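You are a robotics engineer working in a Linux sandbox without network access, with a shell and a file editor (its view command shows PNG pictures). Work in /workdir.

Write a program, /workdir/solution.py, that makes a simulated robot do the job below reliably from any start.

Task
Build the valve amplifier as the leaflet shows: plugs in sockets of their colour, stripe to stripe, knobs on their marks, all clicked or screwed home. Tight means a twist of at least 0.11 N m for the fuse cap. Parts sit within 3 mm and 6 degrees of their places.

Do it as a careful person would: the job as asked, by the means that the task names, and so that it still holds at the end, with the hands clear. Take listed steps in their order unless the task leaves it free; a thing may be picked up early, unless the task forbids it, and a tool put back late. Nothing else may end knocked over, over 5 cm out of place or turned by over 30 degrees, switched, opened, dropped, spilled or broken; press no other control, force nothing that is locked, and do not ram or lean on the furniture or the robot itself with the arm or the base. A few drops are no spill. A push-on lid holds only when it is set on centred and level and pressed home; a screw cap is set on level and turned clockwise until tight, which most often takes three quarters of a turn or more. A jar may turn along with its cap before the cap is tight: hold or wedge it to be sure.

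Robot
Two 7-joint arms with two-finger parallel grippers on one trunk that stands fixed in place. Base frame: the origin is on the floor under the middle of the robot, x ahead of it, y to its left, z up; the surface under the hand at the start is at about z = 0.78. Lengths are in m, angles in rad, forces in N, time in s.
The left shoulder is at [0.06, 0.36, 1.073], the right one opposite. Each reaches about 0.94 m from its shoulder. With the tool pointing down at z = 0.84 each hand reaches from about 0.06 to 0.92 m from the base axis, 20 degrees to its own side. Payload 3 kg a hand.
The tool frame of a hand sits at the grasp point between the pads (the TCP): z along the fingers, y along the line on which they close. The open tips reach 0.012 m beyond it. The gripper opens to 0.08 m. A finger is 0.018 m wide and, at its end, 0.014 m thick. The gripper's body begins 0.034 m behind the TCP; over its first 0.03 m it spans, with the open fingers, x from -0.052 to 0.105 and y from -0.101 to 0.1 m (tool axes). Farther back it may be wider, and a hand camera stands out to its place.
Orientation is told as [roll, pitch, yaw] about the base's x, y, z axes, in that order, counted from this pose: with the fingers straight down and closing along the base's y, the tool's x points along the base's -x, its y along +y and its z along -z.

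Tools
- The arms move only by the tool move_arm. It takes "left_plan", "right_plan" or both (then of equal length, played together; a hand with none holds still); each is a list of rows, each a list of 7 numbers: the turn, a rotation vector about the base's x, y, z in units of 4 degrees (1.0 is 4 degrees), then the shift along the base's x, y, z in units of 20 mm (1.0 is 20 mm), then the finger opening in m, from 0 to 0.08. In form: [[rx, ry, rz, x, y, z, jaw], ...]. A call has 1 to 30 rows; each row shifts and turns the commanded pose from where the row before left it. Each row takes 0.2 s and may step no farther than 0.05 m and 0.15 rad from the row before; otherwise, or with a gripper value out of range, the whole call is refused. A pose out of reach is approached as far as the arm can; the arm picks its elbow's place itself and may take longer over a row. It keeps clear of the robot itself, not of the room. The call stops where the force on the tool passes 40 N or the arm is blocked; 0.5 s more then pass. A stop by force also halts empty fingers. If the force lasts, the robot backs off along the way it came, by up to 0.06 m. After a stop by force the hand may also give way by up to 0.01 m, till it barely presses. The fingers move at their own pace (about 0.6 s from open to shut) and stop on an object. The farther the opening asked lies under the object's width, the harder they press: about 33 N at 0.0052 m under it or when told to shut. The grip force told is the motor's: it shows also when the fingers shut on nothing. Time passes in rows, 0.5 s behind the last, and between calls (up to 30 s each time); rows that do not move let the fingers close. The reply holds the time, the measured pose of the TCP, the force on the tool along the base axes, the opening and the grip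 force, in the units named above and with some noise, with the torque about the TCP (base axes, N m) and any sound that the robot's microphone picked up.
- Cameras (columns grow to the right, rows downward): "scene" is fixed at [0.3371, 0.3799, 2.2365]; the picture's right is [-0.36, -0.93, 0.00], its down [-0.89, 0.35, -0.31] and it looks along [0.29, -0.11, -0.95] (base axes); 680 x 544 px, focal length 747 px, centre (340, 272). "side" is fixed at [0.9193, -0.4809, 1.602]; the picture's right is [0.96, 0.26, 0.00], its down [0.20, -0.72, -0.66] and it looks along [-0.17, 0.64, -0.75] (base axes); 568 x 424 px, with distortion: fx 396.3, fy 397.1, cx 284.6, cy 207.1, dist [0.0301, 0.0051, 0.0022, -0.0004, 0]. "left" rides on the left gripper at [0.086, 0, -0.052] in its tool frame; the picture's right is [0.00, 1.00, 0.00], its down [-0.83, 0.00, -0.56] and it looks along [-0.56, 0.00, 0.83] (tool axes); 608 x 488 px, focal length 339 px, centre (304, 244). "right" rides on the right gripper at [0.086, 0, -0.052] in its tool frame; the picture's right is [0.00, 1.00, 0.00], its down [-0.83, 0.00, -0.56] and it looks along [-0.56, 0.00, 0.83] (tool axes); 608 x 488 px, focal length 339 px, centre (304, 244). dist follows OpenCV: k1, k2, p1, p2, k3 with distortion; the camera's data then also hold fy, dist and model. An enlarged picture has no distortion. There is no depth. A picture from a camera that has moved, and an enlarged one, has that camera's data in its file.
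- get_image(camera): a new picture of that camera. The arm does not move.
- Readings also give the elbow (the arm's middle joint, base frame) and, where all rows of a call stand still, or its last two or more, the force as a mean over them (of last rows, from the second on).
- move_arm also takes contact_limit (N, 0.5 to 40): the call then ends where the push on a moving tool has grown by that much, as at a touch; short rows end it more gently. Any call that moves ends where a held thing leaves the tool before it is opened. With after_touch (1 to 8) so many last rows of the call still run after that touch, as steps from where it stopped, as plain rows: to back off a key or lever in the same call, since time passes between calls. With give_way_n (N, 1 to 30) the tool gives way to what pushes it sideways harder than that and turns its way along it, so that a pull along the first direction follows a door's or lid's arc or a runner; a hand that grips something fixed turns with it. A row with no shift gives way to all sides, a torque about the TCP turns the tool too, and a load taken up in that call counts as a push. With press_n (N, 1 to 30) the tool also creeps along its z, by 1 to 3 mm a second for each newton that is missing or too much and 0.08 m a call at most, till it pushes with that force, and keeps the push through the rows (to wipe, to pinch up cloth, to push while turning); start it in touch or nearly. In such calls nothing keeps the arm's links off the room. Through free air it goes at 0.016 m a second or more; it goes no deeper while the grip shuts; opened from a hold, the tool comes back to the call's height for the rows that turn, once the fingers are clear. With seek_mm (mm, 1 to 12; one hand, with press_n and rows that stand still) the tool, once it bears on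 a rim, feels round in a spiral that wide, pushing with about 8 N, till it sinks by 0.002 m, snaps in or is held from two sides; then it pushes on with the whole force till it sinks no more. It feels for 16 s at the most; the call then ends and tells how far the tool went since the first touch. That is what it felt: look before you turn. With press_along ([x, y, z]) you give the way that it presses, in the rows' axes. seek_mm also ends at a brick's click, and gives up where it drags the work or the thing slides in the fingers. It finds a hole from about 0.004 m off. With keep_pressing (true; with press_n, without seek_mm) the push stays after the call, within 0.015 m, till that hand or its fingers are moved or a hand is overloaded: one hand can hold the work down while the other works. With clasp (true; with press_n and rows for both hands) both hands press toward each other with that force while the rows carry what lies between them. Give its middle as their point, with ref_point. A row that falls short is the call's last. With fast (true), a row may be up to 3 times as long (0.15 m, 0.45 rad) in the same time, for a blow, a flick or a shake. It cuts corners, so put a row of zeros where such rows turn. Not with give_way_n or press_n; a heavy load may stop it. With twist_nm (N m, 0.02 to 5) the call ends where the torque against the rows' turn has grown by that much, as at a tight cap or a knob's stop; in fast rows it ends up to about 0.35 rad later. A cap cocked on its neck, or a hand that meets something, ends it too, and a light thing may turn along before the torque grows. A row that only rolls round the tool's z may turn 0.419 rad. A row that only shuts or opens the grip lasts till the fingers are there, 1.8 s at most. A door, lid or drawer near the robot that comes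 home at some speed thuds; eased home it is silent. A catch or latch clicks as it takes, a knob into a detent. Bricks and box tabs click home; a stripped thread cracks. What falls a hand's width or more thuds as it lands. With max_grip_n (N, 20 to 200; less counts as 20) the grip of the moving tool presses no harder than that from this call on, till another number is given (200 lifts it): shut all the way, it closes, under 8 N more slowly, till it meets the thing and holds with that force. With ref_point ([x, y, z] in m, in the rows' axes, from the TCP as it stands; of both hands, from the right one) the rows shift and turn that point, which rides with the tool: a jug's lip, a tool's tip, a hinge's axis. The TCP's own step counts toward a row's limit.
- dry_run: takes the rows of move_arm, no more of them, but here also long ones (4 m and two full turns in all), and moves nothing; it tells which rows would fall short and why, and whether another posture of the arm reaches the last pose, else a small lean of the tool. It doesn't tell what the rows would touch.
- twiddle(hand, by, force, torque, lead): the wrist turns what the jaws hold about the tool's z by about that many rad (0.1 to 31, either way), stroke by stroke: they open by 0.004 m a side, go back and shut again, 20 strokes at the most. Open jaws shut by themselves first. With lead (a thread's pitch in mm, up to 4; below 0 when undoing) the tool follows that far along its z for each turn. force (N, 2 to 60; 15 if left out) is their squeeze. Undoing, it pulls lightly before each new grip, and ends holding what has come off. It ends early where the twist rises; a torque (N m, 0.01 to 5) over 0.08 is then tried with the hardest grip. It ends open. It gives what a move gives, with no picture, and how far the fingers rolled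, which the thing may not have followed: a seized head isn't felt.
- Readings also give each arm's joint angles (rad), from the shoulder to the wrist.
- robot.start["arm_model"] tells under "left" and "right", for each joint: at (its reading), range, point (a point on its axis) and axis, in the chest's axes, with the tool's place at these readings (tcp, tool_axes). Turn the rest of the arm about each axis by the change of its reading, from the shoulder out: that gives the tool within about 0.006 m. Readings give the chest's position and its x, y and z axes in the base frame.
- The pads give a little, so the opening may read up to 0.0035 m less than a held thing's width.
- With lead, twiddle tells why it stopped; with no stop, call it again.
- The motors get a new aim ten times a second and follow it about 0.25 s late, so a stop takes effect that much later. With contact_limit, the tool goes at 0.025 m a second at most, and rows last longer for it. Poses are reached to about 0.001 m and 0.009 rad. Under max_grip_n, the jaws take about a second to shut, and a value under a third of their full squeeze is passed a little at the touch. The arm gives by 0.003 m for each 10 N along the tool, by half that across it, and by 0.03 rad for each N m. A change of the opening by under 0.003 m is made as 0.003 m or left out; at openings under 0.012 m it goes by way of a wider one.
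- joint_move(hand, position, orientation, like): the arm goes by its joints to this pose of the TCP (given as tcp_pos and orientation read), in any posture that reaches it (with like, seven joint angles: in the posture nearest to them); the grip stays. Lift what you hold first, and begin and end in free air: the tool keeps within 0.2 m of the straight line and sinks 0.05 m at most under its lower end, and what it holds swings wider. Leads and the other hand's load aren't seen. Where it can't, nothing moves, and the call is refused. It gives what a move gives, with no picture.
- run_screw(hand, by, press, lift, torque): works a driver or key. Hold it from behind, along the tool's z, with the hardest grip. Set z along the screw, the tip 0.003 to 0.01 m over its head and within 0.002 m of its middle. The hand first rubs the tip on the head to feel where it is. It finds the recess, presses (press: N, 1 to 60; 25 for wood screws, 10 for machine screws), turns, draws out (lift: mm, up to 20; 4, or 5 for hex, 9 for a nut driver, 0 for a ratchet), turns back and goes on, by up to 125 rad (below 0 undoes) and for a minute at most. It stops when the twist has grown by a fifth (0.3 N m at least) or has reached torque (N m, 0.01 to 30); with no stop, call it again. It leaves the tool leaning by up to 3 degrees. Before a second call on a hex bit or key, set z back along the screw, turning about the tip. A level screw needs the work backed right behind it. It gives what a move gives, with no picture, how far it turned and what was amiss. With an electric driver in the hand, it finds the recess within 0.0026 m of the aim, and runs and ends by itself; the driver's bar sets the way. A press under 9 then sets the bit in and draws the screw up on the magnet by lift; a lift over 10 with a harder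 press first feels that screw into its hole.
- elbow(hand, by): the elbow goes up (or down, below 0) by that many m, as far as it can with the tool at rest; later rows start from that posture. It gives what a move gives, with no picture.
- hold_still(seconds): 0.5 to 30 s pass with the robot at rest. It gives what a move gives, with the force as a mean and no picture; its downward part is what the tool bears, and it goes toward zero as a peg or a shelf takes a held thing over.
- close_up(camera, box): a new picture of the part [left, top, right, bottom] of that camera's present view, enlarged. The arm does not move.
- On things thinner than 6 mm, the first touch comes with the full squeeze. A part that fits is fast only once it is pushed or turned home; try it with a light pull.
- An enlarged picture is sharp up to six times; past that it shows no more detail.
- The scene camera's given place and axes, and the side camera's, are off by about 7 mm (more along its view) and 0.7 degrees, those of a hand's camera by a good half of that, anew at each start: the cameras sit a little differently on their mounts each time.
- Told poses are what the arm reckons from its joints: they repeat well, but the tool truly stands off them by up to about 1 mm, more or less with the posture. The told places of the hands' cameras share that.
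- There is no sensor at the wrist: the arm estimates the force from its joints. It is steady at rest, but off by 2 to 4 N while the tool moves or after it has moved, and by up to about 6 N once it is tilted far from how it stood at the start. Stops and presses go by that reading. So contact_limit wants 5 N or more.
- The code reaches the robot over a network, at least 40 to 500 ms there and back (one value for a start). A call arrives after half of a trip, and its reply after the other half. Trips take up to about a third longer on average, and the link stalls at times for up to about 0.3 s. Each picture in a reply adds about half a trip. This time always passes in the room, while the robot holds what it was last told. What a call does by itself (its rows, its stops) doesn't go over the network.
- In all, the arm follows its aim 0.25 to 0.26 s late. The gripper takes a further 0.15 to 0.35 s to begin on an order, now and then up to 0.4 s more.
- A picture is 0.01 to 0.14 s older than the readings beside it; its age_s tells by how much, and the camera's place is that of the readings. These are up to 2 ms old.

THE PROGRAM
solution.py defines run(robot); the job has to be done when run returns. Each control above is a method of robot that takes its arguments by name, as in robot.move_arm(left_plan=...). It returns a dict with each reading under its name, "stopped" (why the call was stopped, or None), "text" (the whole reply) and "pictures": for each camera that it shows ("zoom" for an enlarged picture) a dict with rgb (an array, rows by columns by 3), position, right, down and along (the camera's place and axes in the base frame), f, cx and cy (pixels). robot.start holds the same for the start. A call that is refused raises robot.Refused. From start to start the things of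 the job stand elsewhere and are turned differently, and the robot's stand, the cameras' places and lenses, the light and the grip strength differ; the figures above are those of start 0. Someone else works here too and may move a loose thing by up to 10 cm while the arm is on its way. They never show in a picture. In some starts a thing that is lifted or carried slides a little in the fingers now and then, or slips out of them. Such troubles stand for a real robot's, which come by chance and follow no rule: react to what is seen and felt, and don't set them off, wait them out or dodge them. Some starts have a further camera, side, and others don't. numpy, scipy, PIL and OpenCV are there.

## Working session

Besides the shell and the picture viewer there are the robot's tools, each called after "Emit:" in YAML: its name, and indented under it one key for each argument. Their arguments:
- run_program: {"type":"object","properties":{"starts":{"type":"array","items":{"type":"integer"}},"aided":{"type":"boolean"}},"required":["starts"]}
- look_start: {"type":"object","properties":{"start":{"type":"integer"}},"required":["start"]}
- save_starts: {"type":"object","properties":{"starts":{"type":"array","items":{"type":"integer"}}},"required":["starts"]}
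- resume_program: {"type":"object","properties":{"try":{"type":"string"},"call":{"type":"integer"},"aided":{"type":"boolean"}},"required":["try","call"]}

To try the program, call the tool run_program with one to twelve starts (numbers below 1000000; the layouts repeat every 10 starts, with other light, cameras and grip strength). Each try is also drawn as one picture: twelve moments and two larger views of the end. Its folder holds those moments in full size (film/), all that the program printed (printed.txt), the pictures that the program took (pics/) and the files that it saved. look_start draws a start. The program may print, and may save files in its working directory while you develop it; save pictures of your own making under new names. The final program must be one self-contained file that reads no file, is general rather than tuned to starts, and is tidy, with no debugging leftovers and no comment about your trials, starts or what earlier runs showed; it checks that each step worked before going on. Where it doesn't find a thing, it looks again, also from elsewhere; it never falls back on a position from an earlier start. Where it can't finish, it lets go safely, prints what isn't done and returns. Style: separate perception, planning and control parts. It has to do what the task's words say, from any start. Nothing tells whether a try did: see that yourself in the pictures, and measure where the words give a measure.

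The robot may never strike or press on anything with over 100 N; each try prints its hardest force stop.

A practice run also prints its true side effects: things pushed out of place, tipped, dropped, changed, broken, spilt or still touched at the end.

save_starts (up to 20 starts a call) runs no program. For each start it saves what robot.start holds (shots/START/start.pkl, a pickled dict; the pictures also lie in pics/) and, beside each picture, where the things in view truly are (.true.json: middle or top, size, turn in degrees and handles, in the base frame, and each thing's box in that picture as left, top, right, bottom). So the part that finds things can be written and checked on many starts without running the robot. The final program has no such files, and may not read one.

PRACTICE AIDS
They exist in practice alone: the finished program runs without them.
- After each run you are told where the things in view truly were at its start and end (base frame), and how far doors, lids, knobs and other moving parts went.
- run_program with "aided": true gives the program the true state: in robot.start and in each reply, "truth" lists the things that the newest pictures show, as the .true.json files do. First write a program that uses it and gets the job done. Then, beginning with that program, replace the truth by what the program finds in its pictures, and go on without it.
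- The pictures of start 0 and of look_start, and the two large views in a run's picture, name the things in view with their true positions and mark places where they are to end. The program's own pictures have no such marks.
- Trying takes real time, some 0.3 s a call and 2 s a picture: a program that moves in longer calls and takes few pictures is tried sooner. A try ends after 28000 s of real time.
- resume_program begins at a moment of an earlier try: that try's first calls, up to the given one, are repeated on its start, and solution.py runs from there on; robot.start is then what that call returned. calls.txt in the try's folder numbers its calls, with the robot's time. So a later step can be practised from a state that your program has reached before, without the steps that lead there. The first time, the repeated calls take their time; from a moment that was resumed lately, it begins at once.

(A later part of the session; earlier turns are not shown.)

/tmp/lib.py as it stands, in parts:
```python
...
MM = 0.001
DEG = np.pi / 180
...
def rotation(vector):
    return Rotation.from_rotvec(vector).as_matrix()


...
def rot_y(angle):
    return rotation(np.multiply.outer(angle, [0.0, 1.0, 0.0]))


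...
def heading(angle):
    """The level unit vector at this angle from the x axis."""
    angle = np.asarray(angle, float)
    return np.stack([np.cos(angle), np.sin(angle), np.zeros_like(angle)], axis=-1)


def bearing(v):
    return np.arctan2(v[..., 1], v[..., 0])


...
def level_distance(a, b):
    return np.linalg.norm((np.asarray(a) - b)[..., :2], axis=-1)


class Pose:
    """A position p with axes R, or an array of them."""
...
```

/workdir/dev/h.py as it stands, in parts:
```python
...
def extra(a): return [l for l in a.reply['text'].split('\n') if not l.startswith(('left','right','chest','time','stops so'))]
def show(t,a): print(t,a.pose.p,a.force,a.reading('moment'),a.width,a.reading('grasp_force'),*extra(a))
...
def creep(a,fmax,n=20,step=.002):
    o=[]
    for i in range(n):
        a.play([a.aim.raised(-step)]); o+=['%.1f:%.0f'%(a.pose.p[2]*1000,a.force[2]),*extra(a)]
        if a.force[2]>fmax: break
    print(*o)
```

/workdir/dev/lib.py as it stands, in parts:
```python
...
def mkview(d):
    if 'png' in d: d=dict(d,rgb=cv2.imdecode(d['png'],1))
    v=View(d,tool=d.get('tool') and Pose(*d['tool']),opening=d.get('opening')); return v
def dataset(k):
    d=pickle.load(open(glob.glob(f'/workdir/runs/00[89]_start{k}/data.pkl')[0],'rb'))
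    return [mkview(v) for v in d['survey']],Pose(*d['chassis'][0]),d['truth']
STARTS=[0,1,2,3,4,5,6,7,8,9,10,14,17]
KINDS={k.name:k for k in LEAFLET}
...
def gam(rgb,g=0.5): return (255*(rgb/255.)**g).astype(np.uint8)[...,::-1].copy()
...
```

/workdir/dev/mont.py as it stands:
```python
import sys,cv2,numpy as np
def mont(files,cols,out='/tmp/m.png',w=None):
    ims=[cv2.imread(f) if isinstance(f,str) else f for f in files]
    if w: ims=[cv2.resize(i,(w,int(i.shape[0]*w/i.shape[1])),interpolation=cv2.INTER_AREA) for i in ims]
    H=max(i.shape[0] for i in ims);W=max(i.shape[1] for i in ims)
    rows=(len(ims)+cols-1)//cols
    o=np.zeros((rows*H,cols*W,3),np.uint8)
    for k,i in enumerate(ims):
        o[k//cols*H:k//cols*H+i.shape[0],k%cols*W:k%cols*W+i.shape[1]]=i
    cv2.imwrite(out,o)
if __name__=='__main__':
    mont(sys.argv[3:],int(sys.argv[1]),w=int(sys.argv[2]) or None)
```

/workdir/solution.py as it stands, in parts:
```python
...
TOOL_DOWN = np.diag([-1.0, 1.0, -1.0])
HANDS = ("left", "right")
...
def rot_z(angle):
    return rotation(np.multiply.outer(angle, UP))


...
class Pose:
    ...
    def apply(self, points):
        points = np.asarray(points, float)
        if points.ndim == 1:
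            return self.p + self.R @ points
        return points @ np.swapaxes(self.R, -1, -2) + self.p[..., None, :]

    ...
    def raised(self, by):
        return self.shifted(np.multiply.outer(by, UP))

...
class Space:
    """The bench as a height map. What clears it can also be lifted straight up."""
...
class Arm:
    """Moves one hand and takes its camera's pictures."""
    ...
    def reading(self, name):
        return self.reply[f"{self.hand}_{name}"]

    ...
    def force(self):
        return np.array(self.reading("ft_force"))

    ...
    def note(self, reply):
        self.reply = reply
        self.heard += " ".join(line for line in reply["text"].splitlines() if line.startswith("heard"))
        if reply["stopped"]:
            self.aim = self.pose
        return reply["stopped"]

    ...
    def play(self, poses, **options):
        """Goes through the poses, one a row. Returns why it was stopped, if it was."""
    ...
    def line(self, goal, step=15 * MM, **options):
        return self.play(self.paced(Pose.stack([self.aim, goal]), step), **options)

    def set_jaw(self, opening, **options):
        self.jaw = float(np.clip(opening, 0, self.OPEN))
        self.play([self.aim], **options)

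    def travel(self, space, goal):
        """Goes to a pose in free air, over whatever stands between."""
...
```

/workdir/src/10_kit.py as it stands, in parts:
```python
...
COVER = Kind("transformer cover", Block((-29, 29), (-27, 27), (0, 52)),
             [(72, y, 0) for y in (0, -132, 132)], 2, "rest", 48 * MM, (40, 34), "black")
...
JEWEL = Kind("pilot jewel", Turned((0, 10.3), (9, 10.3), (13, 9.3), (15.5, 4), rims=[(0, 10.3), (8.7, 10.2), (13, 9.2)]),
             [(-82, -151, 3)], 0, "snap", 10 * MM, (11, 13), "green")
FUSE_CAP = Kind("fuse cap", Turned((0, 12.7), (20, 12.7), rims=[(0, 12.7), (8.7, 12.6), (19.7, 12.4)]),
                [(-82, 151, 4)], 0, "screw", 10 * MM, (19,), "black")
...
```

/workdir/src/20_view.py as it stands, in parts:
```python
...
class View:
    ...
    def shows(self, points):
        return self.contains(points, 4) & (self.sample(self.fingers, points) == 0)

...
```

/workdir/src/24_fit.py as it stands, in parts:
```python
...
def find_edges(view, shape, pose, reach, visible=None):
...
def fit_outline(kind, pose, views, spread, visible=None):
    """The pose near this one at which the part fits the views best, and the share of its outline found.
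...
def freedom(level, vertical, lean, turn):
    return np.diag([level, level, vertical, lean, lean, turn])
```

View /tmp/m.png

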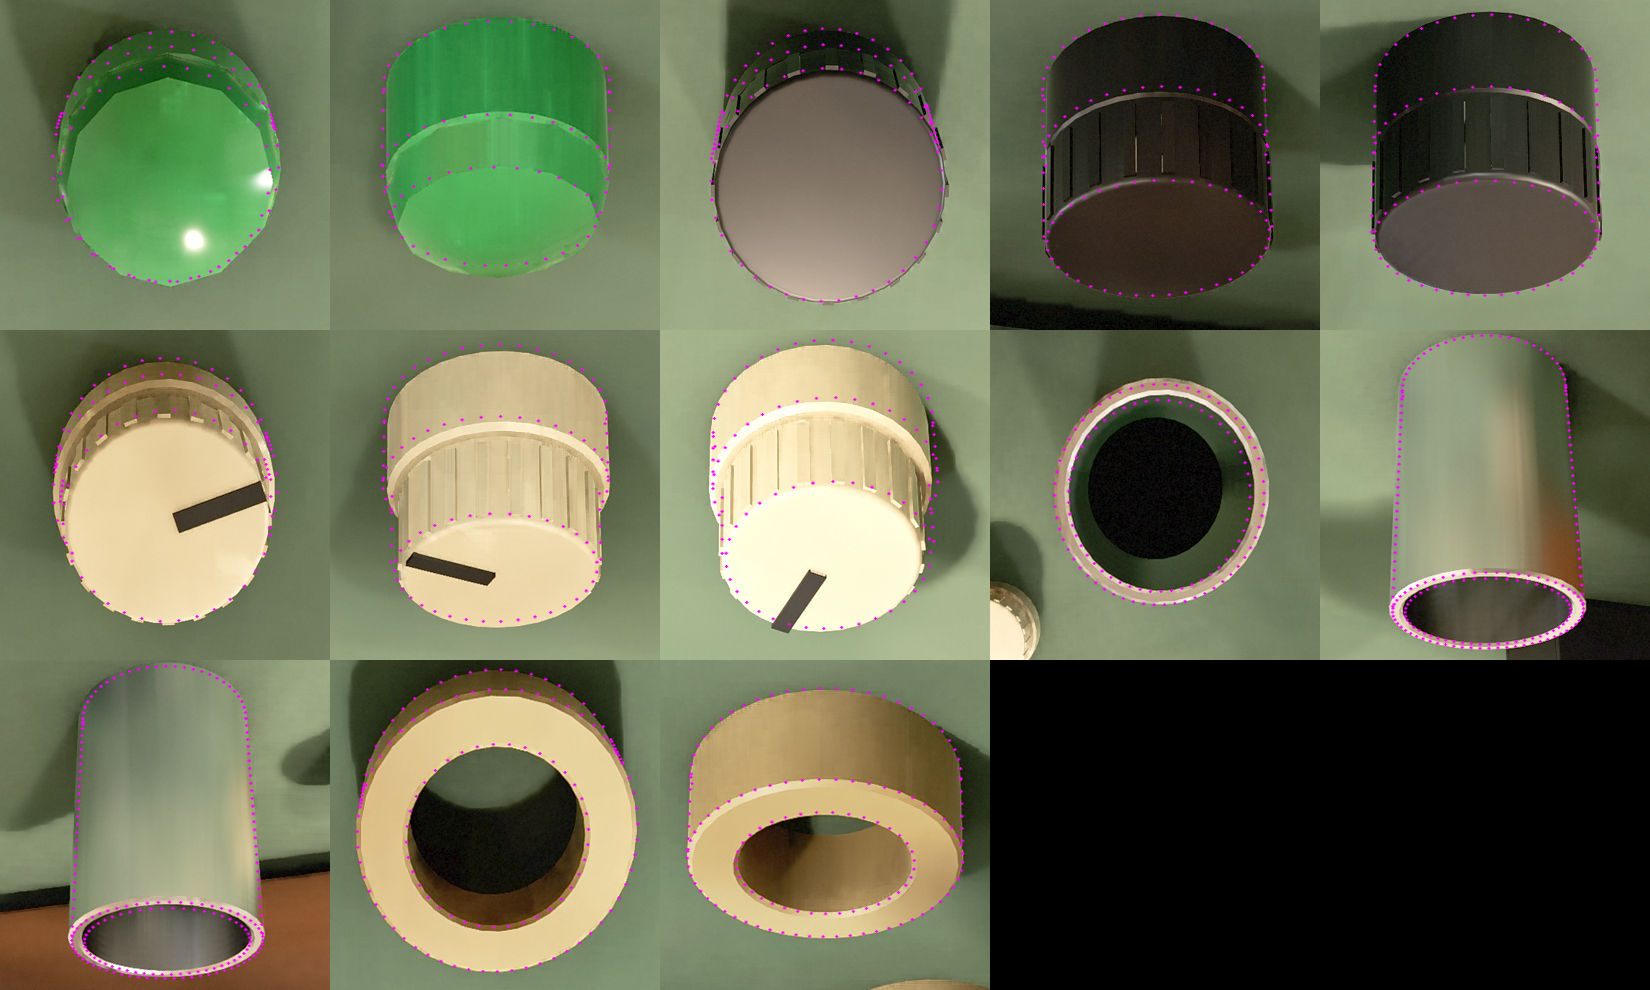

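Emit:
run_program:
  starts: [9]
  aided: true

```text
start 9: the program ran to its end; ended at 202 s after 85 calls; force stops 0; side effects: none; picture: runs/011_start9/film.png
truly, at the start (base frame, m): transformer cover middle [0.897, 0.094, 0.814], turned -16.0 degrees; transformer cover middle [0.85, -0.084, 0.814], turned -126.0 degrees; transformer cover middle [0.847, 0.525, 0.814], turned 39.0 degrees; valve shield middle [0.753, 0.044, 0.816], turned 94.0 degrees; valve shield middle [0.758, -0.205, 0.799], turned 6.0 degrees; power valve middle [0.556, 0.756, 0.8], turned -110.0 degrees; power valve middle [0.686, 0.771, 0.795], turned -87.0 degrees; power valve middle [0.611, 0.771, 0.799], turned 33.0 degrees; power valve middle [0.54, 0.508, 0.803], turned 29.0 degrees; rectifier valve middle [0.723, 0.57, 0.807], turned 99.0 degrees; driver valve middle [0.574, 0.342, 0.803], turned -57.0 degrees; driver valve middle [0.842, 0.689, 0.803], turned 4.0 degrees; capacitor can middle [0.675, 0.532, 0.831], turned -68.0 degrees; capacitor can middle [0.882, 0.634, 0.804], turned 19.0 degrees; control knob middle [0.702, 0.064, 0.797], turned 78.0 degrees; control knob middle [0.657, -0.012, 0.797], turned -130.0 degrees
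truly, at the end (base frame, m): transformer cover middle [0.897, 0.094, 0.814], turned -16.0 degrees; transformer cover middle [0.85, -0.084, 0.814], turned -126.0 degrees; transformer cover middle [0.847, 0.525, 0.814], turned 39.0 degrees; valve shield middle [0.753, 0.044, 0.816], turned 94.0 degrees; valve shield middle [0.758, -0.205, 0.799], turned 6.0 degrees; power valve middle [0.556, 0.756, 0.8], turned -110.0 degrees; power valve middle [0.686, 0.771, 0.795], turned -87.0 degrees; power valve middle [0.611, 0.771, 0.799], turned 33.0 degrees; power valve middle [0.54, 0.508, 0.803], turned 29.0 degrees; rectifier valve middle [0.723, 0.57, 0.807], turned 99.0 degrees; driver valve middle [0.574, 0.342, 0.803], turned -57.0 degrees; driver valve middle [0.842, 0.689, 0.803], turned 4.0 degrees; capacitor can middle [0.675, 0.532, 0.831], turned -68.0 degrees; capacitor can middle [0.882, 0.634, 0.804], turned 19.0 degrees; control knob middle [0.702, 0.064, 0.797], turned 78.0 degrees; control knob middle [0.657, -0.012, 0.797], turned -130.0 degrees
grip [ 0.6103 -0.0929  0.8005] [ 1.4 -0.6  0. ] [0.07, 0.09, 0.04] 0.0187 33.2
862.1:0 860.2:-1 858.0:-1 856.9:2 853.6:1 853.4:2 851.2:2 851.0:5 851.0:8 850.9:10 850.7:13 850.6:16 849.6:20 849.6:22 849.5:25 849.5:28 849.5:31
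grip [0.5802 0.1888 0.8067] [ 0.6 -1.8  0.7] [0.1, -0.2, 0.01] 0.0241 32.5
869.7:0 868.8:1 867.6:2 867.7:2 866.4:0 865.2:2 865.1:4 862.4:1 862.4:1 862.4:3 862.4:5 862.4:7
0 [0.6528 0.4409 0.8623] [-5.1  2.2  7.4] [-0.26, -0.39, 0.0] 0.0239 32.8
1 [0.6528 0.4407 0.8622] [-1.7 -1.5  7.5] [0.07, 0.13, 0.09] 0.0239 33.5
2 [0.6527 0.4404 0.8622] [-4.2  0.7  5.8] [0.05, -0.25, 0.07] 0.0239 32.6
3 [0.6526 0.4402 0.8621] [-3.3 -0.1  7.3] [-0.01, -0.02, 0.24] 0.0239 33.0
4 [0.6525 0.44   0.862 ] [-3.9  0.4  6.4] [-0.16, -0.24, -0.06] 0.0239 32.8
5 [0.6524 0.4399 0.862 ] [-5.8 -0.9  6.1] [0.28, -0.2, -0.02] 0.0239 32.7
6 [0.6524 0.4396 0.8616] [-7.4 -1.4  6.7] [0.17, -0.23, 0.03] 0.0239 33.2
7 [0.6521 0.4395 0.8616] [-5.8 -1.2  7.6] [-0.01, -0.06, -0.12] 0.0239 32.8
8 [0.6519 0.4395 0.8615] [-7.1 -1.4  8.2] [0.08, -0.22, 0.01] 0.0239 33.4
9 [0.6514 0.4395 0.8619] [-8.3 -3.   8.3] [0.16, -0.33, 0.08] 0.0239 32.4
10 [0.6512 0.4396 0.8618] [-9.2 -0.8  6.9] [-0.02, -0.19, -0.04] 0.0239 32.5
11 [0.651  0.4398 0.8617] [-7.8  0.3  5. ] [0.03, -0.17, -0.1] 0.0239 33.1
tw [0.6517 0.4404 0.8592] [-0.5 -2.4 -0.2] [0.32, -0.21, -0.13] 0.0382 0.0 fingers rolled: 7.994 strokes: 4
tw [0.6517 0.44   0.8569] [-1.2 -1.4 -0.1] [0.12, -0.16, -0.13] 0.0382 0.0 fingers rolled: 7.226 strokes: 5 stopped: the twist at the wrist rose to the torque asked for
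```

```bash
cd /workdir && python3 -c "
import sys; sys.path.insert(0,'dev')
from lib import *
d=pickle.load(open('runs/011_start9/close.pkl','rb'))
ims=[]
ch=Pose([.7345,.2892,.8345])
for n,k,p in (('sj',JEWEL,[-.082,-.151,.003]),('sf',FUSE_CAP,[-.082,.151,.004])):
    V=[mkview(v) for v in d[n]]
    pose,s=fit_outline(k,ch@Pose(p),V,freedom(3*MM,3*MM,.01,.1)); print(n,pose.p-ch.p,pose.lean/DEG,s)
for n,vs in d.items():
    for v in vs:
        v=mkview(v); ims.append(cv2.resize(gam(v.rgb,.7),None,fx=.62,fy=.62,interpolation=cv2.INTER_AREA))
mont(ims,5)
"
```

```text
sj [-0.0815 -0.1505  0.0031] 0.29435662011464 0.5517020187171686
sf [-0.0828  0.1511  0.0048] 0.4139414001118013 0.6050981151442156
```

View /tmp/m.png

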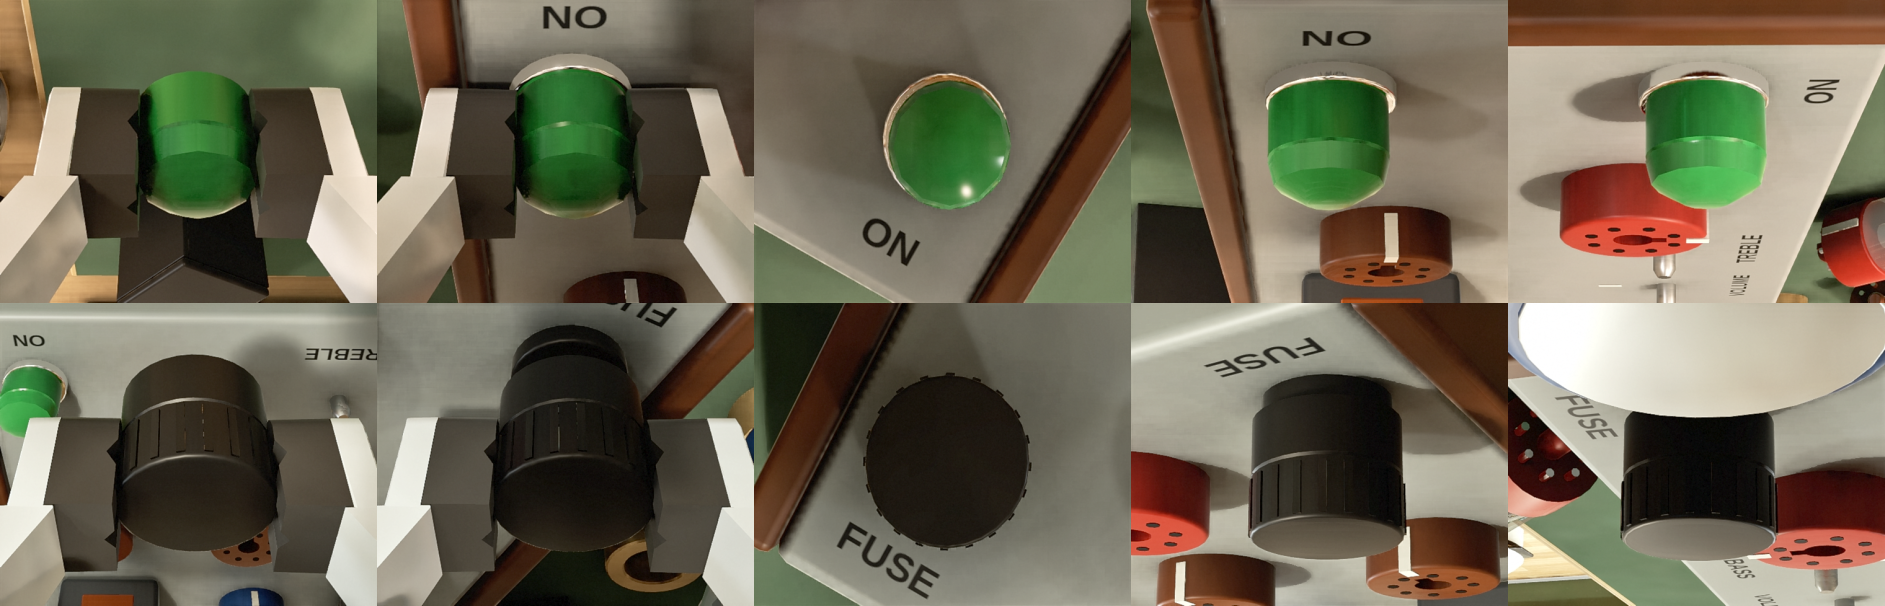

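```bash
cd /workdir && ls runs/002_start0 runs/002_start0/pics runs/003_start0 | head -80; cat runs/011_start9/calls.txt | sed -n 8,32p | cut -c1-200; cat runs/006_start2/printed.txt | cut -c1-600 | head -30
```

```text
runs/002_start0:
calls.txt
ch.png
film
film.png
leaf.png
leaf1.png
leaf2.png
leaf3.png
leaf4.png
pics
printed.txt
solution.py

runs/002_start0/pics:
000_left.json
000_left.png
000_right.json
000_right.png
000_scene.json
000_scene.png
000_side.json
000_side.png
001_zoom.json
001_zoom.png
002_zoom.json
002_zoom.png
003_zoom.json
003_zoom.png
004_zoom.json
004_zoom.png
005_zoom.json
005_zoom.png
006_zoom.json
006_zoom.png

runs/003_start0:
a0.pkl
a0.png
calls.txt
film
film.png
pics
printed.txt
solution.py
v0.pkl
v0.png
v1.pkl
v1.png
v2.pkl
v2.png
v3.pkl
v3.png
v4.pkl
v4.png
v5.pkl
v5.png
w0.pkl
w0.png
w1.pkl
w1.png
w2.pkl
w2.png
w3.pkl
w3.png
w4.pkl
w4.png
w5.pkl
w5.png
8 17.1 s close_up
9 19.6 s move_arm
10 21.4 s move_arm
11 22.3 s move_arm
12 23.1 s move_arm
13 23.9 s move_arm
14 24.7 s move_arm
15 25.6 s move_arm
16 26.4 s move_arm
17 27.2 s move_arm
18 28.0 s move_arm
19 28.8 s move_arm
20 29.6 s move_arm
21 30.4 s move_arm
22 31.3 s move_arm
23 32.1 s move_arm
24 32.9 s move_arm
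25 33.7 s move_arm
26 34.5 s move_arm
27 35.3 s move_arm
28 35.5 s close_up
29 36.5 s move_arm
30 38.2 s move_arm
31 40.5 s move_arm
32 47.1 s move_arm
grip 7.0 [0.6768, 0.385, 0.8632] [1.2, 2.0, 0.0] [-0.32, 0.1, 0.22] 0.031 35.6 None []
STOP stopped in row 5 (left hand): the force on the tool passed its limit at 42 N (the readings are from after the stop); the commanded pose is now the measured one
pre 13.8 [0.8099, 0.2556, 0.942] [0.2, 1.9, 2.7] [-0.3, -0.05, 0.11] 0.031 35.1 stopped in row 5 (left hand): the force on the tool passed its limit at 42 N (the readings are from after the stop); the commanded pose is now the measured one ['stops so far: 1, the hardest at 42 N', 'stopped in row 5 (left hand): the force on the tool passed its limit at 42 N (the readings are from after the stop); the commanded pose is now the measured one']
goal [0.8056 0.2535 0.9086]
   [ 4.2  1.9 33.4] [0.4, 3.0, 4.5]  stops so far: 1, the hardest at 42 N
   [ 4.3  2.  33.4] [-1.0, 2.3, 7.5]  stops so far: 1, the hardest at 42 N
   [ 4.1  2.  33.4] [0.6, 1.9, 10.2]  stops so far: 1, the hardest at 42 N
   [ 4.4  2.  33.4] [-1.6, 2.4, 13.2]  stops so far: 1, the hardest at 42 N
   [ 4.2  2.  33.4] [-0.7, 2.3, 15.7]  stops so far: 1, the hardest at 42 N
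   [ 4.7  1.9 33.4] [-3.4, 2.9, 18.9]  stops so far: 1, the hardest at 42 N
   [ 4.7  1.8 33.4] [-2.6, 4.0, 21.4]  stops so far: 1, the hardest at 42 N
   [ 4.8  1.9 33.4] [-3.3, 3.2, 24.0]  stops so far: 1, the hardest at 42 N
   [ 5.3  1.6 33.4] [-2.6, 4.0, 26.9]  stops so far: 1, the hardest at 42 N
   [ 5.5  1.7 33.4] [-2.5, 3.1, 29.8]  stops so far: 1, the hardest at 42 N
relax 24.2 [0.8111, 0.2551, 0.942] [0.9, 3.3, 19.2] [-0.18, 0.03, 0.13] 0.031 35.1 None ['stops so far: 1, the hardest at 42 N']
[([0.886, 0.178, 0.829], 80.0, 180), ([0.571, 0.32, 0.804], -72.0, 90)]
grip 35.1 [0.7526, 0.3854, 0.8801] [0.8, 1.5, 0.5] [-0.28, -0.12, 0.16] 0.0347 35.0 None ['stops so far: 1, the hardest at 42 N']
pre 41.1 [0.7338, 0.1894, 0.9403] [0.0, 1.4, -0.7] [-0.15, -0.15, 0.24] 0.0347 34.7 None ['stops so far: 1, the hardest at 42 N']
goal [0.7336 0.1895 0.9246]
   [ 0.2  0.1 13. ] [0.6, 1.5, -0.5]  stops so far: 1, the hardest at 42 N
   [ 0.3  0.  11.6] [0.7, 1.4, -0.4]  stops so far: 1, the hardest at 42 N
   [0.5 0.1 9.3] [1.2, 1.1, -0.8]  stops so far: 1, the hardest at 42 N
   [0.2 0.2 7. ] [1.3, 1.0, -1.3]  stops so far: 1, the hardest at 42 N
   [ 0.5 -0.1  5.5] [1.4, 0.9, -1.0]  stops so far: 1, the hardest at 42 N
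   [0.4 0.2 3. ] [1.6, 0.9, -0.3]  stops so far: 1, the hardest at 42 N
   [0.2 0.1 0.9] [1.5, 1.3, -0.4]  stops so far: 1, the hardest at 42 N
   [0.4 0.  0.5] [1.0, 1.4, 1.9]  stops so far: 1, the hardest at 42 N
   [ 0.4 -0.2  0.4] [0.2, 1.5, 5.8]  stops so far: 1, the hardest at 42 N
   [ 0.8 -0.3  0.3] [-0.5, 2.0, 9.0]  stops so far: 1, the hardest at 42 N
   [ 0.6 -0.3  0.3] [-0.4, 1.8, 12.2]  stops so far: 1, the hardest at 42 N
```

```bash
cd /workdir && python3 dev/mont.py 2 0 runs/002_start0/leaf[1-4].png; cat runs/007_start2/printed.txt | cut -c1-500 | head -30; cat dev/e4.py
```

```text
grip [0.6767, 0.3848, 0.8632] [0.8, 1.7, 0.0] [-0.22, 0.01, 0.2] 0.031 35.6
13.0:0 10.3:1 6.6:-1 4.3:1 1.0:1 0.9:5 0.8:10 0.8:13 0.7:17 -0.2:21 heard: snap -0.2:26 -0.2:30 [ 0.5  0.7 -0.2]
[([0.806, 0.204, 0.876], -90.0, 0), ([0.571, 0.32, 0.804], -72.0, 90)]
grip [0.7518, 0.3852, 0.8796] [0.5, 1.6, 0.6] [-0.06, -0.02, 0.04] 0.035 35.1
13.1:0 10.4:1 9.0:3 6.8:5 5.7:8 5.2:11 4.6:15 3.9:18 0.3:18 heard: snap 0.3:22 0.3:27 0.3:32 [ 2.  -0.6  0.3]
[([0.736, 0.14, 0.888], -86.0, 2)]
grip [0.6574, -0.1619, 0.8054] [0.4, -1.4, 4.1] [0.23, 0.05, 0.21] 0.0228 34.8
8.5:2 5.2:2 4.1:6 4.0:10 3.8:14 2.7:19 heard: snap 2.6:24 2.5:29 1.1:32 [0.8 1.  1.1]
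[([0.675, -0.117, 0.797], -4.0, 0), ([0.66, 0.095, 0.844], -90.0, 0)]
grip [0.5662, -0.1198, 0.8302] [1.0, -2.0, 0.4] [0.08, 0.12, 0.16] 0.0541 34.9
49.2:-2 46.0:-2 43.3:-1 39.6:-1 36.7:1 33.9:2 30.9:2 27.8:0 24.9:-0 22.3:-0 18.6:-1 16.2:-1 13.2:-2 9.9:-1 7.1:-1 3.9:0 1.6:0 1.5:4 1.3:6 1.2:12 1.2:16 1.0:19 0.9:24 0.9:28 0.8:31 [1.1 1.  0.8]
[([0.922, -0.154, 0.814], -40.0, 0), ([0.807, 0.009, 0.86], 90.0, 0), ([0.895, 0.245, 0.814], -62.0, 0)]
grip [0.6175, -0.3006, 0.8352] [-0.2, -0.8, -0.3] [0.01, -0.03, 0.27] 0.0386 35.2
14.6:1 10.9:1 9.2:1 5.9:1 3.0:1 1.4:4 1.4:7 1.3:12 1.4:16 1.4:22 1.3:27 1.3:32 [1.4 0.6 1.3]
[([0.735, -0.085, 0.816], 92.0, 0), ([0.668, 0.042, 0.862], -45.0, 0)]
def run(robot):
    b=X(robot)
    O=np.array([0.7336,0.1395,0.833])
    b.pick('left',[0.677,0.385,0.864],rz(D(24))@R0)
    b.place('left',O+[.072,.064,.0126+.864-.801],R0,0.016); b.pic('left','a'); b.truth('cap')
    b.pick('left',[0.752,0.385,0.880],rz(D(18))@R0)
    b.place('left',O+[0.001,0.001,.0126+.88-.801],rz(D(4))@R0,0.016); b.pic('left','c'); b.truth('rect')
    b.go('left',[0.5,0.4,1.1],R0)
    T=rz(D(90))@R0
    b.pick('right',[0.657,-0.162,0.804],rz(D(-40))@T,0.045)
    b.place('right',O+[-.074,-.045,.016],T,0.012,0.04); b.pic('right','e'); b.truth('control')
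    b.pick('right',[0.567,-0.119,0.83],rz(D(62))@ry(D(-20))@R0,0.08)
    b.pic('right','f')
    b.place('right',O+[.072,-.132,.042],ry(D(-20))@R0,0.052,0.08); b.pic('right','g'); b.truth('trans')
    b.pick('right',[0.618,-0.3,0.835],R0,0.06)
    b.pic('right','h')
    b.place('right',O+[-.068,-.098,.047],R0,0.018,0.06); b.pic('right','i'); b.truth('valve sh')
```

View /tmp/m.png

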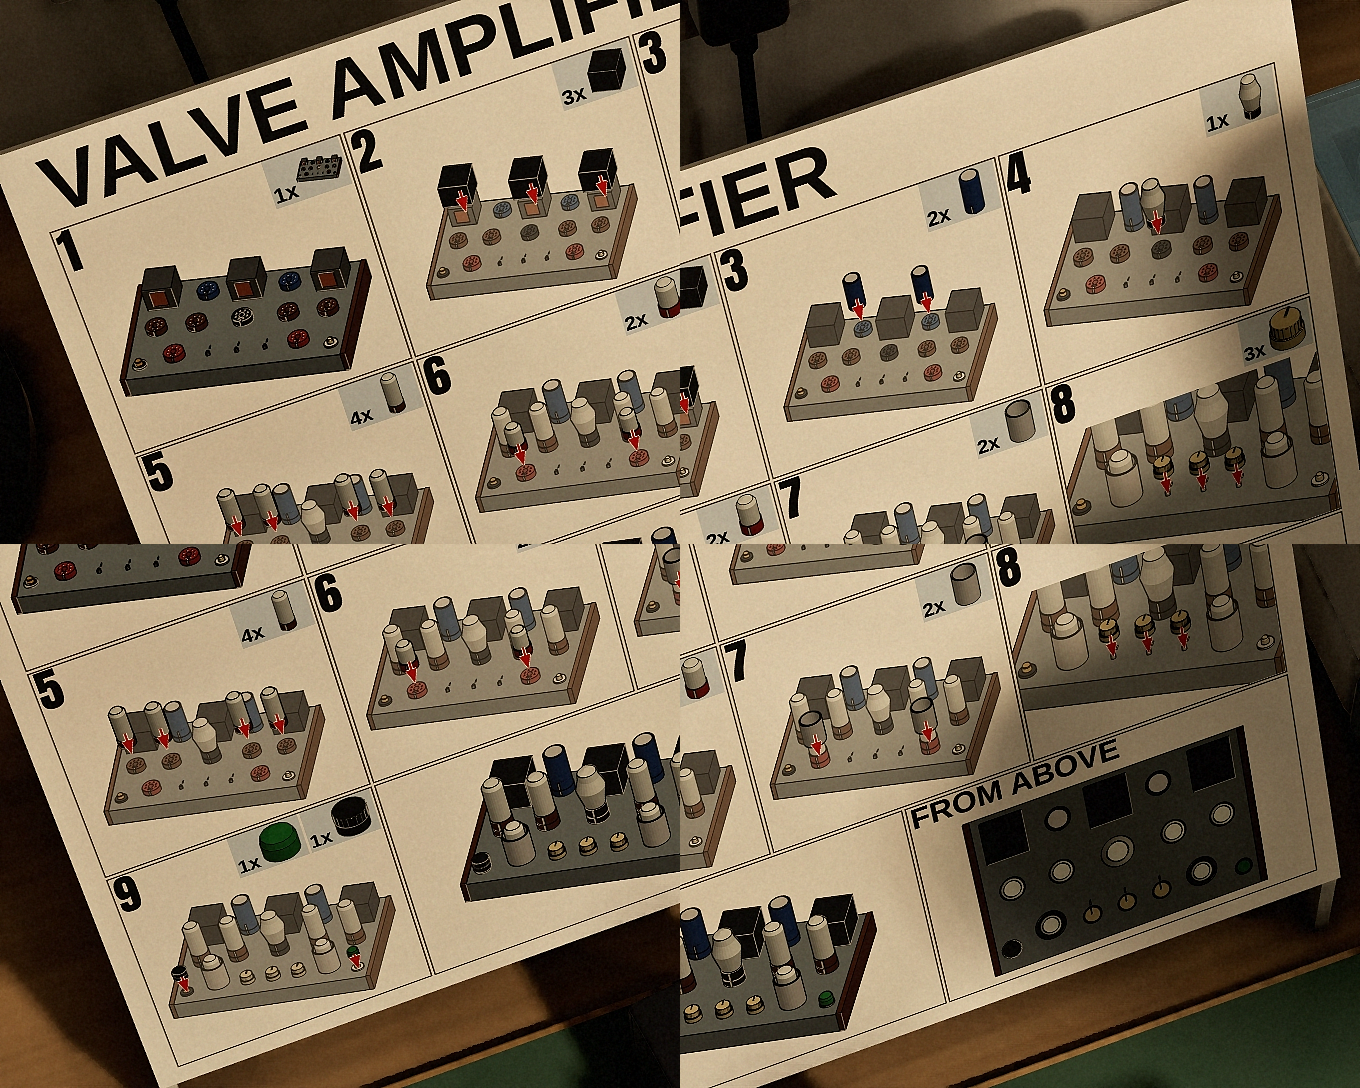

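```bash
cd /workdir && cat > dev/e7.py <<'EOF'
def pull(a,n=8):
    a.line(a.pose.raised(.0005)); o=[]
    for i in range(n):
        a.play([a.aim.raised(.0015)]); o+=['%.1f:%.0f'%(a.pose.p[2]*1000,a.force[2]),*extra(a)]
    print('pull',*o)
def run(robot):
    L,R=[Arm(robot,h) for h in HANDS]
    L.mount_error=np.array([-3.4,4,-.6,-.6,.2,-4.5])*MM; R.mount_error=np.array([-3.9,-.2,.5,-.4,-4.7,1.9])*MM
    ch=Pose([.7345,.2892,.8345]); space=Space(ch,[],0.085)
    out={}
    for a in (L,R): a.travel(space,a.home)
    def pick(a,g,w):
        a.jaw=w; a.travel(space,g.raised(.12)); a.line(g.raised(.02)); a.line(g,.005); a.set_jaw(0); show('grip',a); a.line(g.raised(.12))
    # jewel
    pick(R,Pose([.611,-.0922,.788+.014],TOOL_DOWN),.04)
    g=Pose(ch.apply([-.082,-.151,.014]),TOOL_DOWN); R.travel(space,g.raised(.1)); R.line(g.raised(.010)); creep(R,28); pull(R,14); creep(R,28)
    R.line(R.pose); R.set_jaw(.04); R.line(g.raised(.12))
    pick(R,Pose([.7534,.044,.788+.047],TOOL_DOWN),.06)
    g=Pose(ch.apply([-.068,-.098,.047]),TOOL_DOWN); R.travel(space,g.raised(.1)); R.line(g.raised(.010)); creep(R,34); pull(R,6); creep(R,4)
    R.line(R.pose); R.set_jaw(.06); R.line(g.raised(.12))
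    R.travel(space,R.home)
    # fuse
    pick(L,Pose([.5798,.1892,.788+.023],TOOL_DOWN),.045)
    g=Pose(ch.apply([-.0825,.151,.023]),rot_z(-.5)@TOOL_DOWN); L.travel(space,g.raised(.1)); L.line(g.raised(.018)); creep(L,5,step=.001)
    for i in range(36):
        t=L.reply['time_s']
        L.note(robot.twiddle(hand='left',by=.65,force=15,torque=0.16,lead=1.5)); print(i,round(L.reply['time_s']-t,1),L.pose.p,L.reading('orientation')[2],L.width,*extra(L)); L.aim=L.pose; L.jaw=L.width
        st=L.reply['stopped']
        L.line(Pose([*g.p[:2],L.pose.p[2]],g.R))
        if st: break
    for tq in (.16,.25,.35,.5,.7):
        L.note(robot.twiddle(hand='left',by=.65,force=15,torque=tq,lead=1.5)); print(tq,L.pose.p,L.reading('orientation')[2],L.width,*extra(L)); L.aim=L.pose; L.jaw=L.width
        L.line(Pose([*g.p[:2],L.pose.p[2]],g.R))
EOF
cat src/*.py dev/h.py dev/e7.py > solution.py
```

```text
(no output)
```

Emit:
run_program:
  starts: [9]
  aided: true

```text
start 9: the program crashed; ended at 78 s after 67 calls; force stops 0; side effects: none; picture: runs/012_start9/film.png
truly, at the start (base frame, m): transformer cover middle [0.897, 0.094, 0.814], turned -16.0 degrees; transformer cover middle [0.85, -0.084, 0.814], turned -126.0 degrees; transformer cover middle [0.847, 0.525, 0.814], turned 39.0 degrees; valve shield middle [0.753, 0.044, 0.816], turned 94.0 degrees; valve shield middle [0.758, -0.205, 0.799], turned 6.0 degrees; power valve middle [0.556, 0.756, 0.8], turned -110.0 degrees; power valve middle [0.686, 0.771, 0.795], turned -87.0 degrees; power valve middle [0.611, 0.771, 0.799], turned 33.0 degrees; power valve middle [0.54, 0.508, 0.803], turned 29.0 degrees; rectifier valve middle [0.723, 0.57, 0.807], turned 99.0 degrees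; driver valve middle [0.574, 0.342, 0.803], turned -57.0 degrees; driver valve middle [0.842, 0.689, 0.803], turned 4.0 degrees; capacitor can middle [0.675, 0.532, 0.831], turned -68.0 degrees; capacitor can middle [0.882, 0.634, 0.804], turned 19.0 degrees; control knob middle [0.702, 0.064, 0.797], turned 78.0 degrees; control knob middle [0.657, -0.012, 0.797], turned -130.0 degrees
truly, at the end (base frame, m): transformer cover middle [0.897, 0.094, 0.814], turned -16.0 degrees; transformer cover middle [0.85, -0.084, 0.814], turned -126.0 degrees; transformer cover middle [0.847, 0.525, 0.814], turned 39.0 degrees; valve shield middle [0.698, -0.005, 0.816], turned 90.0 degrees; valve shield middle [0.758, -0.205, 0.799], turned 6.0 degrees; power valve middle [0.556, 0.756, 0.8], turned -110.0 degrees; power valve middle [0.686, 0.771, 0.795], turned -87.0 degrees; power valve middle [0.611, 0.771, 0.799], turned 33.0 degrees; power valve middle [0.54, 0.508, 0.803], turned 29.0 degrees; rectifier valve middle [0.723, 0.57, 0.807], turned 99.0 degrees; driver valve middle [0.574, 0.342, 0.803], turned -57.0 degrees; driver valve middle [0.842, 0.689, 0.803], turned 4.0 degrees; capacitor can middle [0.675, 0.532, 0.831], turned -68.0 degrees; capacitor can middle [0.882, 0.634, 0.804], turned 19.0 degrees; control knob middle [0.702, 0.064, 0.797], turned 78.0 degrees; control knob middle [0.657, -0.012, 0.797], turned -130.0 degrees
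grip [ 0.61   -0.0931  0.8016] [ 2.   0.1 -0.4] [-0.02, 0.03, -0.11] 0.0187 33.1
856.5:-0 854.7:-0 852.6:-0 851.8:2 851.7:5 851.7:8 851.6:12 851.5:15 851.4:18 851.3:20 849.9:21 heard: snap 849.8:25 849.8:28 849.8:31
pull 849.8:-4 849.9:-8 849.9:-11 849.9:-16 859.6:-2 heard: pop 860.2:-2 860.9:-3 862.1:-3 864.3:-3 865.2:-3 867.3:-3 868.2:-3 870.9:-2 871.6:-2
870.2:-2 867.9:-1 866.1:-0 863.7:0 861.7:0 859.5:-0 857.4:1 855.4:0 854.1:0 851.7:1 851.5:4 851.4:6 851.4:9 851.3:12 851.2:16 851.1:18 849.7:22 heard: snap 849.6:24 849.6:28 849.5:31
grip [0.7539 0.0438 0.8353] [ 1.2 -2.9 -0.4] [0.15, 0.07, -0.11] 0.0 22.6
Traceback (most recent call last):
  File "solution.py", line 965, in run
    g=Pose(ch.apply([-.068,-.098,.047]),TOOL_DOWN); R.travel(space,g.raised(.1)); R.line(g.raised(.010)); creep(R,34); pull(R,6); creep(R,4)
                                                    ~~~~~~~~^^^^^^^^^^^^^^^^^^^^
  File "solution.py", line 901, in travel
    raise Setback(f"the {self.hand} arm finds no way")
<run_path>.Setback: the right arm finds no way
```

```bash
cd /workdir
python3 - <<'EOF'
s=open('dev/e7.py').read()
a=s.index('    # jewel'); b=s.index('    # fuse')
open('dev/e7.py','w').write(s[:a]+s[b:])
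EOF
cat src/*.py dev/h.py dev/e7.py > solution.py
```

```text
(no output)
```

Emit:
run_program:
  starts: [9]
  aided: true

```text
start 9: the program ran to its end; ended at 329 s after 89 calls; force stops 0; side effects: none; picture: runs/013_start9/film.png
truly, at the start (base frame, m): transformer cover middle [0.897, 0.094, 0.814], turned -16.0 degrees; transformer cover middle [0.85, -0.084, 0.814], turned -126.0 degrees; transformer cover middle [0.847, 0.525, 0.814], turned 39.0 degrees; valve shield middle [0.753, 0.044, 0.816], turned 94.0 degrees; valve shield middle [0.758, -0.205, 0.799], turned 6.0 degrees; power valve middle [0.556, 0.756, 0.8], turned -110.0 degrees; power valve middle [0.686, 0.771, 0.795], turned -87.0 degrees; power valve middle [0.611, 0.771, 0.799], turned 33.0 degrees; power valve middle [0.54, 0.508, 0.803], turned 29.0 degrees; rectifier valve middle [0.723, 0.57, 0.807], turned 99.0 degrees; driver valve middle [0.574, 0.342, 0.803], turned -57.0 degrees; driver valve middle [0.842, 0.689, 0.803], turned 4.0 degrees; capacitor can middle [0.675, 0.532, 0.831], turned -68.0 degrees; capacitor can middle [0.882, 0.634, 0.804], turned 19.0 degrees; control knob middle [0.702, 0.064, 0.797], turned 78.0 degrees; control knob middle [0.657, -0.012, 0.797], turned -130.0 degrees
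truly, at the end (base frame, m): transformer cover middle [0.897, 0.094, 0.814], turned -16.0 degrees; transformer cover middle [0.85, -0.084, 0.814], turned -126.0 degrees; transformer cover middle [0.847, 0.525, 0.814], turned 39.0 degrees; valve shield middle [0.753, 0.044, 0.816], turned 94.0 degrees; valve shield middle [0.758, -0.205, 0.799], turned 6.0 degrees; power valve middle [0.556, 0.756, 0.8], turned -110.0 degrees; power valve middle [0.686, 0.771, 0.795], turned -87.0 degrees; power valve middle [0.611, 0.771, 0.799], turned 33.0 degrees; power valve middle [0.54, 0.508, 0.803], turned 29.0 degrees; rectifier valve middle [0.723, 0.57, 0.807], turned 99.0 degrees; driver valve middle [0.574, 0.342, 0.803], turned -57.0 degrees; driver valve middle [0.842, 0.689, 0.803], turned 4.0 degrees; capacitor can middle [0.675, 0.532, 0.831], turned -68.0 degrees; capacitor can middle [0.882, 0.634, 0.804], turned 19.0 degrees; control knob middle [0.702, 0.064, 0.797], turned 78.0 degrees; control knob middle [0.657, -0.012, 0.797], turned -130.0 degrees
529 0.4404 0.8624] -1.148 0.038 fingers rolled: 0.646 strokes: 1
5 6.2 [0.6515 0.4408 0.8621] -1.145 0.0382 fingers rolled: 0.646 strokes: 1
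6 6.1 [0.652  0.4397 0.8623] -1.148 0.0382 fingers rolled: 0.646 strokes: 1
7 6.5 [0.6518 0.4404 0.8622] -1.15 0.038 fingers rolled: 0.646 strokes: 1
8 6.1 [0.6517 0.4407 0.8619] -1.149 0.038 fingers rolled: 0.646 strokes: 1
9 6.5 [0.652  0.4394 0.862 ] -1.15 0.038 fingers rolled: 0.646 strokes: 1
10 6.1 [0.653  0.44   0.8619] -1.154 0.038 fingers rolled: 0.646 strokes: 1
11 6.3 [0.6515 0.4407 0.8615] -1.145 0.0382 fingers rolled: 0.646 strokes: 1
12 6.1 [0.6526 0.4403 0.8614] -1.152 0.038 fingers rolled: 0.646 strokes: 1
13 6.5 [0.6516 0.4401 0.8613] -1.147 0.038 fingers rolled: 0.646 strokes: 1
14 6.1 [0.6524 0.4407 0.861 ] -1.149 0.038 fingers rolled: 0.646 strokes: 1
15 6.2 [0.6515 0.4398 0.8611] -1.152 0.038 fingers rolled: 0.646 strokes: 1
16 6.1 [0.6516 0.4403 0.8607] -1.145 0.038 fingers rolled: 0.646 strokes: 1
17 6.8 [0.6518 0.4397 0.8605] -1.149 0.0382 fingers rolled: 0.646 strokes: 1
18 6.2 [0.6516 0.4402 0.861 ] -1.152 0.038 fingers rolled: 0.646 strokes: 1
19 6.5 [0.6517 0.4402 0.8606] -1.145 0.038 fingers rolled: 0.646 strokes: 1
20 6.1 [0.6519 0.4397 0.8609] -1.15 0.038 fingers rolled: 0.646 strokes: 1
21 6.5 [0.6515 0.4405 0.8608] -1.156 0.038 fingers rolled: 0.646 strokes: 1
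22 6.1 [0.6526 0.4405 0.8606] -1.14 0.038 fingers rolled: 0.646 strokes: 1
23 6.5 [0.6518 0.4399 0.8608] -1.15 0.0382 fingers rolled: 0.646 strokes: 1
24 6.1 [0.6515 0.4405 0.8605] -1.15 0.038 fingers rolled: 0.646 strokes: 1
25 6.2 [0.6514 0.4403 0.8599] -1.15 0.038 fingers rolled: 0.646 strokes: 1
26 6.1 [0.653  0.4397 0.86  ] -1.152 0.038 fingers rolled: 0.646 strokes: 1
27 6.2 [0.6515 0.4405 0.8598] -1.146 0.038 fingers rolled: 0.646 strokes: 1
28 13.0 [0.6518 0.4396 0.8601] -0.984 0.0378 fingers rolled: 0.367 strokes: 2 stopped: the twist at the wrist rose to the torque asked for
0.16 [0.6515 0.4403 0.8604] -0.632 0.0378 fingers rolled: 0.035 strokes: 2 stopped: the twist at the wrist rose to the torque asked for
0.25 [0.6516 0.4402 0.8604] -0.671 0.0378 fingers rolled: 0.035 strokes: 2 stopped: the twist at the wrist rose to the torque asked for
0.35 [0.6515 0.4402 0.8605] -1.108 0.0378 fingers rolled: 0.332 strokes: 2 stopped: the twist at the wrist rose to the torque asked for
0.5 [0.6525 0.4404 0.8604] -1.145 0.0378 fingers rolled: 0.646 strokes: 1
0.7 [0.6515 0.4403 0.8605] -1.15 0.0378 fingers rolled: 0.646 strokes: 1
```

```bash
cd /workdir
cat > dev/lab.py <<'EOF'
from lib import *
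out={}
for st in STARTS:
    V,ch,T=dataset(st); out[st]=[]
    for t in T:
        k=KINDS[t['name']]; c=np.array(t['centre'])
        vs=[v for v in V if v.shows(c[None])[0]]; vs.sort(key=lambda v:level_distance(v.camera.p,c)); vs=vs[:4]
        if not vs: print(st,'unseen',t); continue
        if t['tilt']<3: Rs=[rot_z((t['yaw']+90)*DEG)]
        elif k is COVER: Rs=[rotation(heading(a)*t['tilt']*DEG)@rot_z((t['yaw']+90)*DEG) for a in np.arange(8)*.785]
        else:
            Rs=[rot_z(a*DEG)@rot_y(t['tilt']*DEG) for a in range(0,360,4)]
            def q(R):
                e=[find_edges(v,k.shape,Pose(c-R@k.middle,R),2*MM) for v in vs[:2]]
                return sum((x.strengths*np.exp(-.5*(x.offsets/.001)**2)).max(1).sum() for x in e)
            Rs=sorted(Rs,key=q)[-3:]
        r=[fit_outline(k,Pose(c-R@k.middle,R),vs,freedom(1.5*MM,1.5*MM,.05,.05)) for R in Rs]
        p,s=max(r,key=lambda x:x[1]); out[st].append((k.name,p.p,p.R,s,c))
        if st in(0,4): print(st,k.name,len(vs),((p.apply(k.middle)-c)*1000).round(1),round(p.lean/DEG),t['tilt'],round(bearing(p.axis)/DEG),t['yaw'],round(s,2))
pickle.dump(out,open('/workdir/dev/labels.pkl','wb'))
EOF
cd dev && time python3 lab.py
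```

```text
0 transformer cover 3 [ 0.3 -0.3 -1.3] 2 0 -118 167.0 0.42
0 transformer cover 4 [-0.1 -0.5 -0.9] 1 0 -89 -18.0 0.43
0 transformer cover 1 [ 0.7 -0.7  0.2] 0 0 -42 -174.0 0.18
0 valve shield 2 [-0.2 -0.2  0.2] 2 0 -60 98.0 0.45
0 valve shield 3 [ 0.  -0.5  0.3] 1 0 -83 -125.0 0.48
0 power valve 3 [ 0.3 -0.7  0.1] 92 91 -35 46.0 0.43
0 power valve 3 [-0.9 -1.   0.1] 91 91 122 -156.0 0.4
0 power valve 4 [-0.2  0.   0.4] 89 91 60 -21.0 0.42
0 power valve 4 [ 0.2  0.8 -0.5] 90 91 83 170.0 0.38
0 rectifier valve 4 [-0.   0.3 -0.5] 92 92 79 169.0 0.4
0 driver valve 4 [-0.2  0.9  0.2] 91 92 96 174.0 0.43
0 driver valve 4 [ 0.2 -0.5 -0.5] 92 92 31 108.0 0.51
0 capacitor can 4 [-0.3 -0.7  0.3] 91 90 133 -139.0 0.34
0 capacitor can 4 [ 0.2 -1.8 -0.1] 88 90 -18 73.0 0.37
0 control knob 4 [-0.2 -0.6  0.9] 0 0 -153 75.0 0.49
0 control knob 4 [-0.2 -0.8  1.1] 0 0 13 -130.0 0.55
4 transformer cover 2 [ 0.8  0.8 -2.5] 1 0 -121 -16.0 0.51
4 transformer cover 3 [-0.1  0.3 -3.3] 13 13 -98 -172.0 0.5
4 transformer cover 4 [ 0.1 -0.1 -1.3] 1 0 -127 17.0 0.39
4 valve shield 3 [-0.  -0.3 -0.3] 0 0 49 -103.0 0.44
4 valve shield 3 [ 0.2 -0.3 -0.4] 0 0 -67 171.0 0.48
4 power valve 4 [ 0.5 -0.3 -1.6] 101 101 114 151.0 0.35
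4 power valve 4 [ 1.   1.2 -0.5] 89 91 86 174.0 0.4
4 power valve 4 [-0.8 -0.1 -1.1] 90 91 118 -153.0 0.38
4 power valve 4 [ 0.7 -0.2 -0.3] 91 91 -11 -101.0 0.39
4 rectifier valve 4 [ 0.1 -0.8  0. ] 86 85 -75 14.0 0.44
4 driver valve 3 [ 0.8 -0.3 -0.6] 92 92 6 -87.0 0.48
4 driver valve 3 [ 0.5 -0.5 -0.3] 92 92 -69 8.0 0.37
4 capacitor can 4 [ 0.8 -0.1  0.5] 89 90 -169 101.0 0.34
4 capacitor can 4 [ 0.6 -0.3 -1.2] 100 98 89 144.0 0.39
4 control knob 3 [ 0.1 -0.1  0.9] 2 0 74 72.0 0.49
4 control knob 4 [ 0.3 -0.2  1. ] 2 0 45 136.0 0.49
real	1m3.513s
user	1m1.977s
sys	0m0.323s
```

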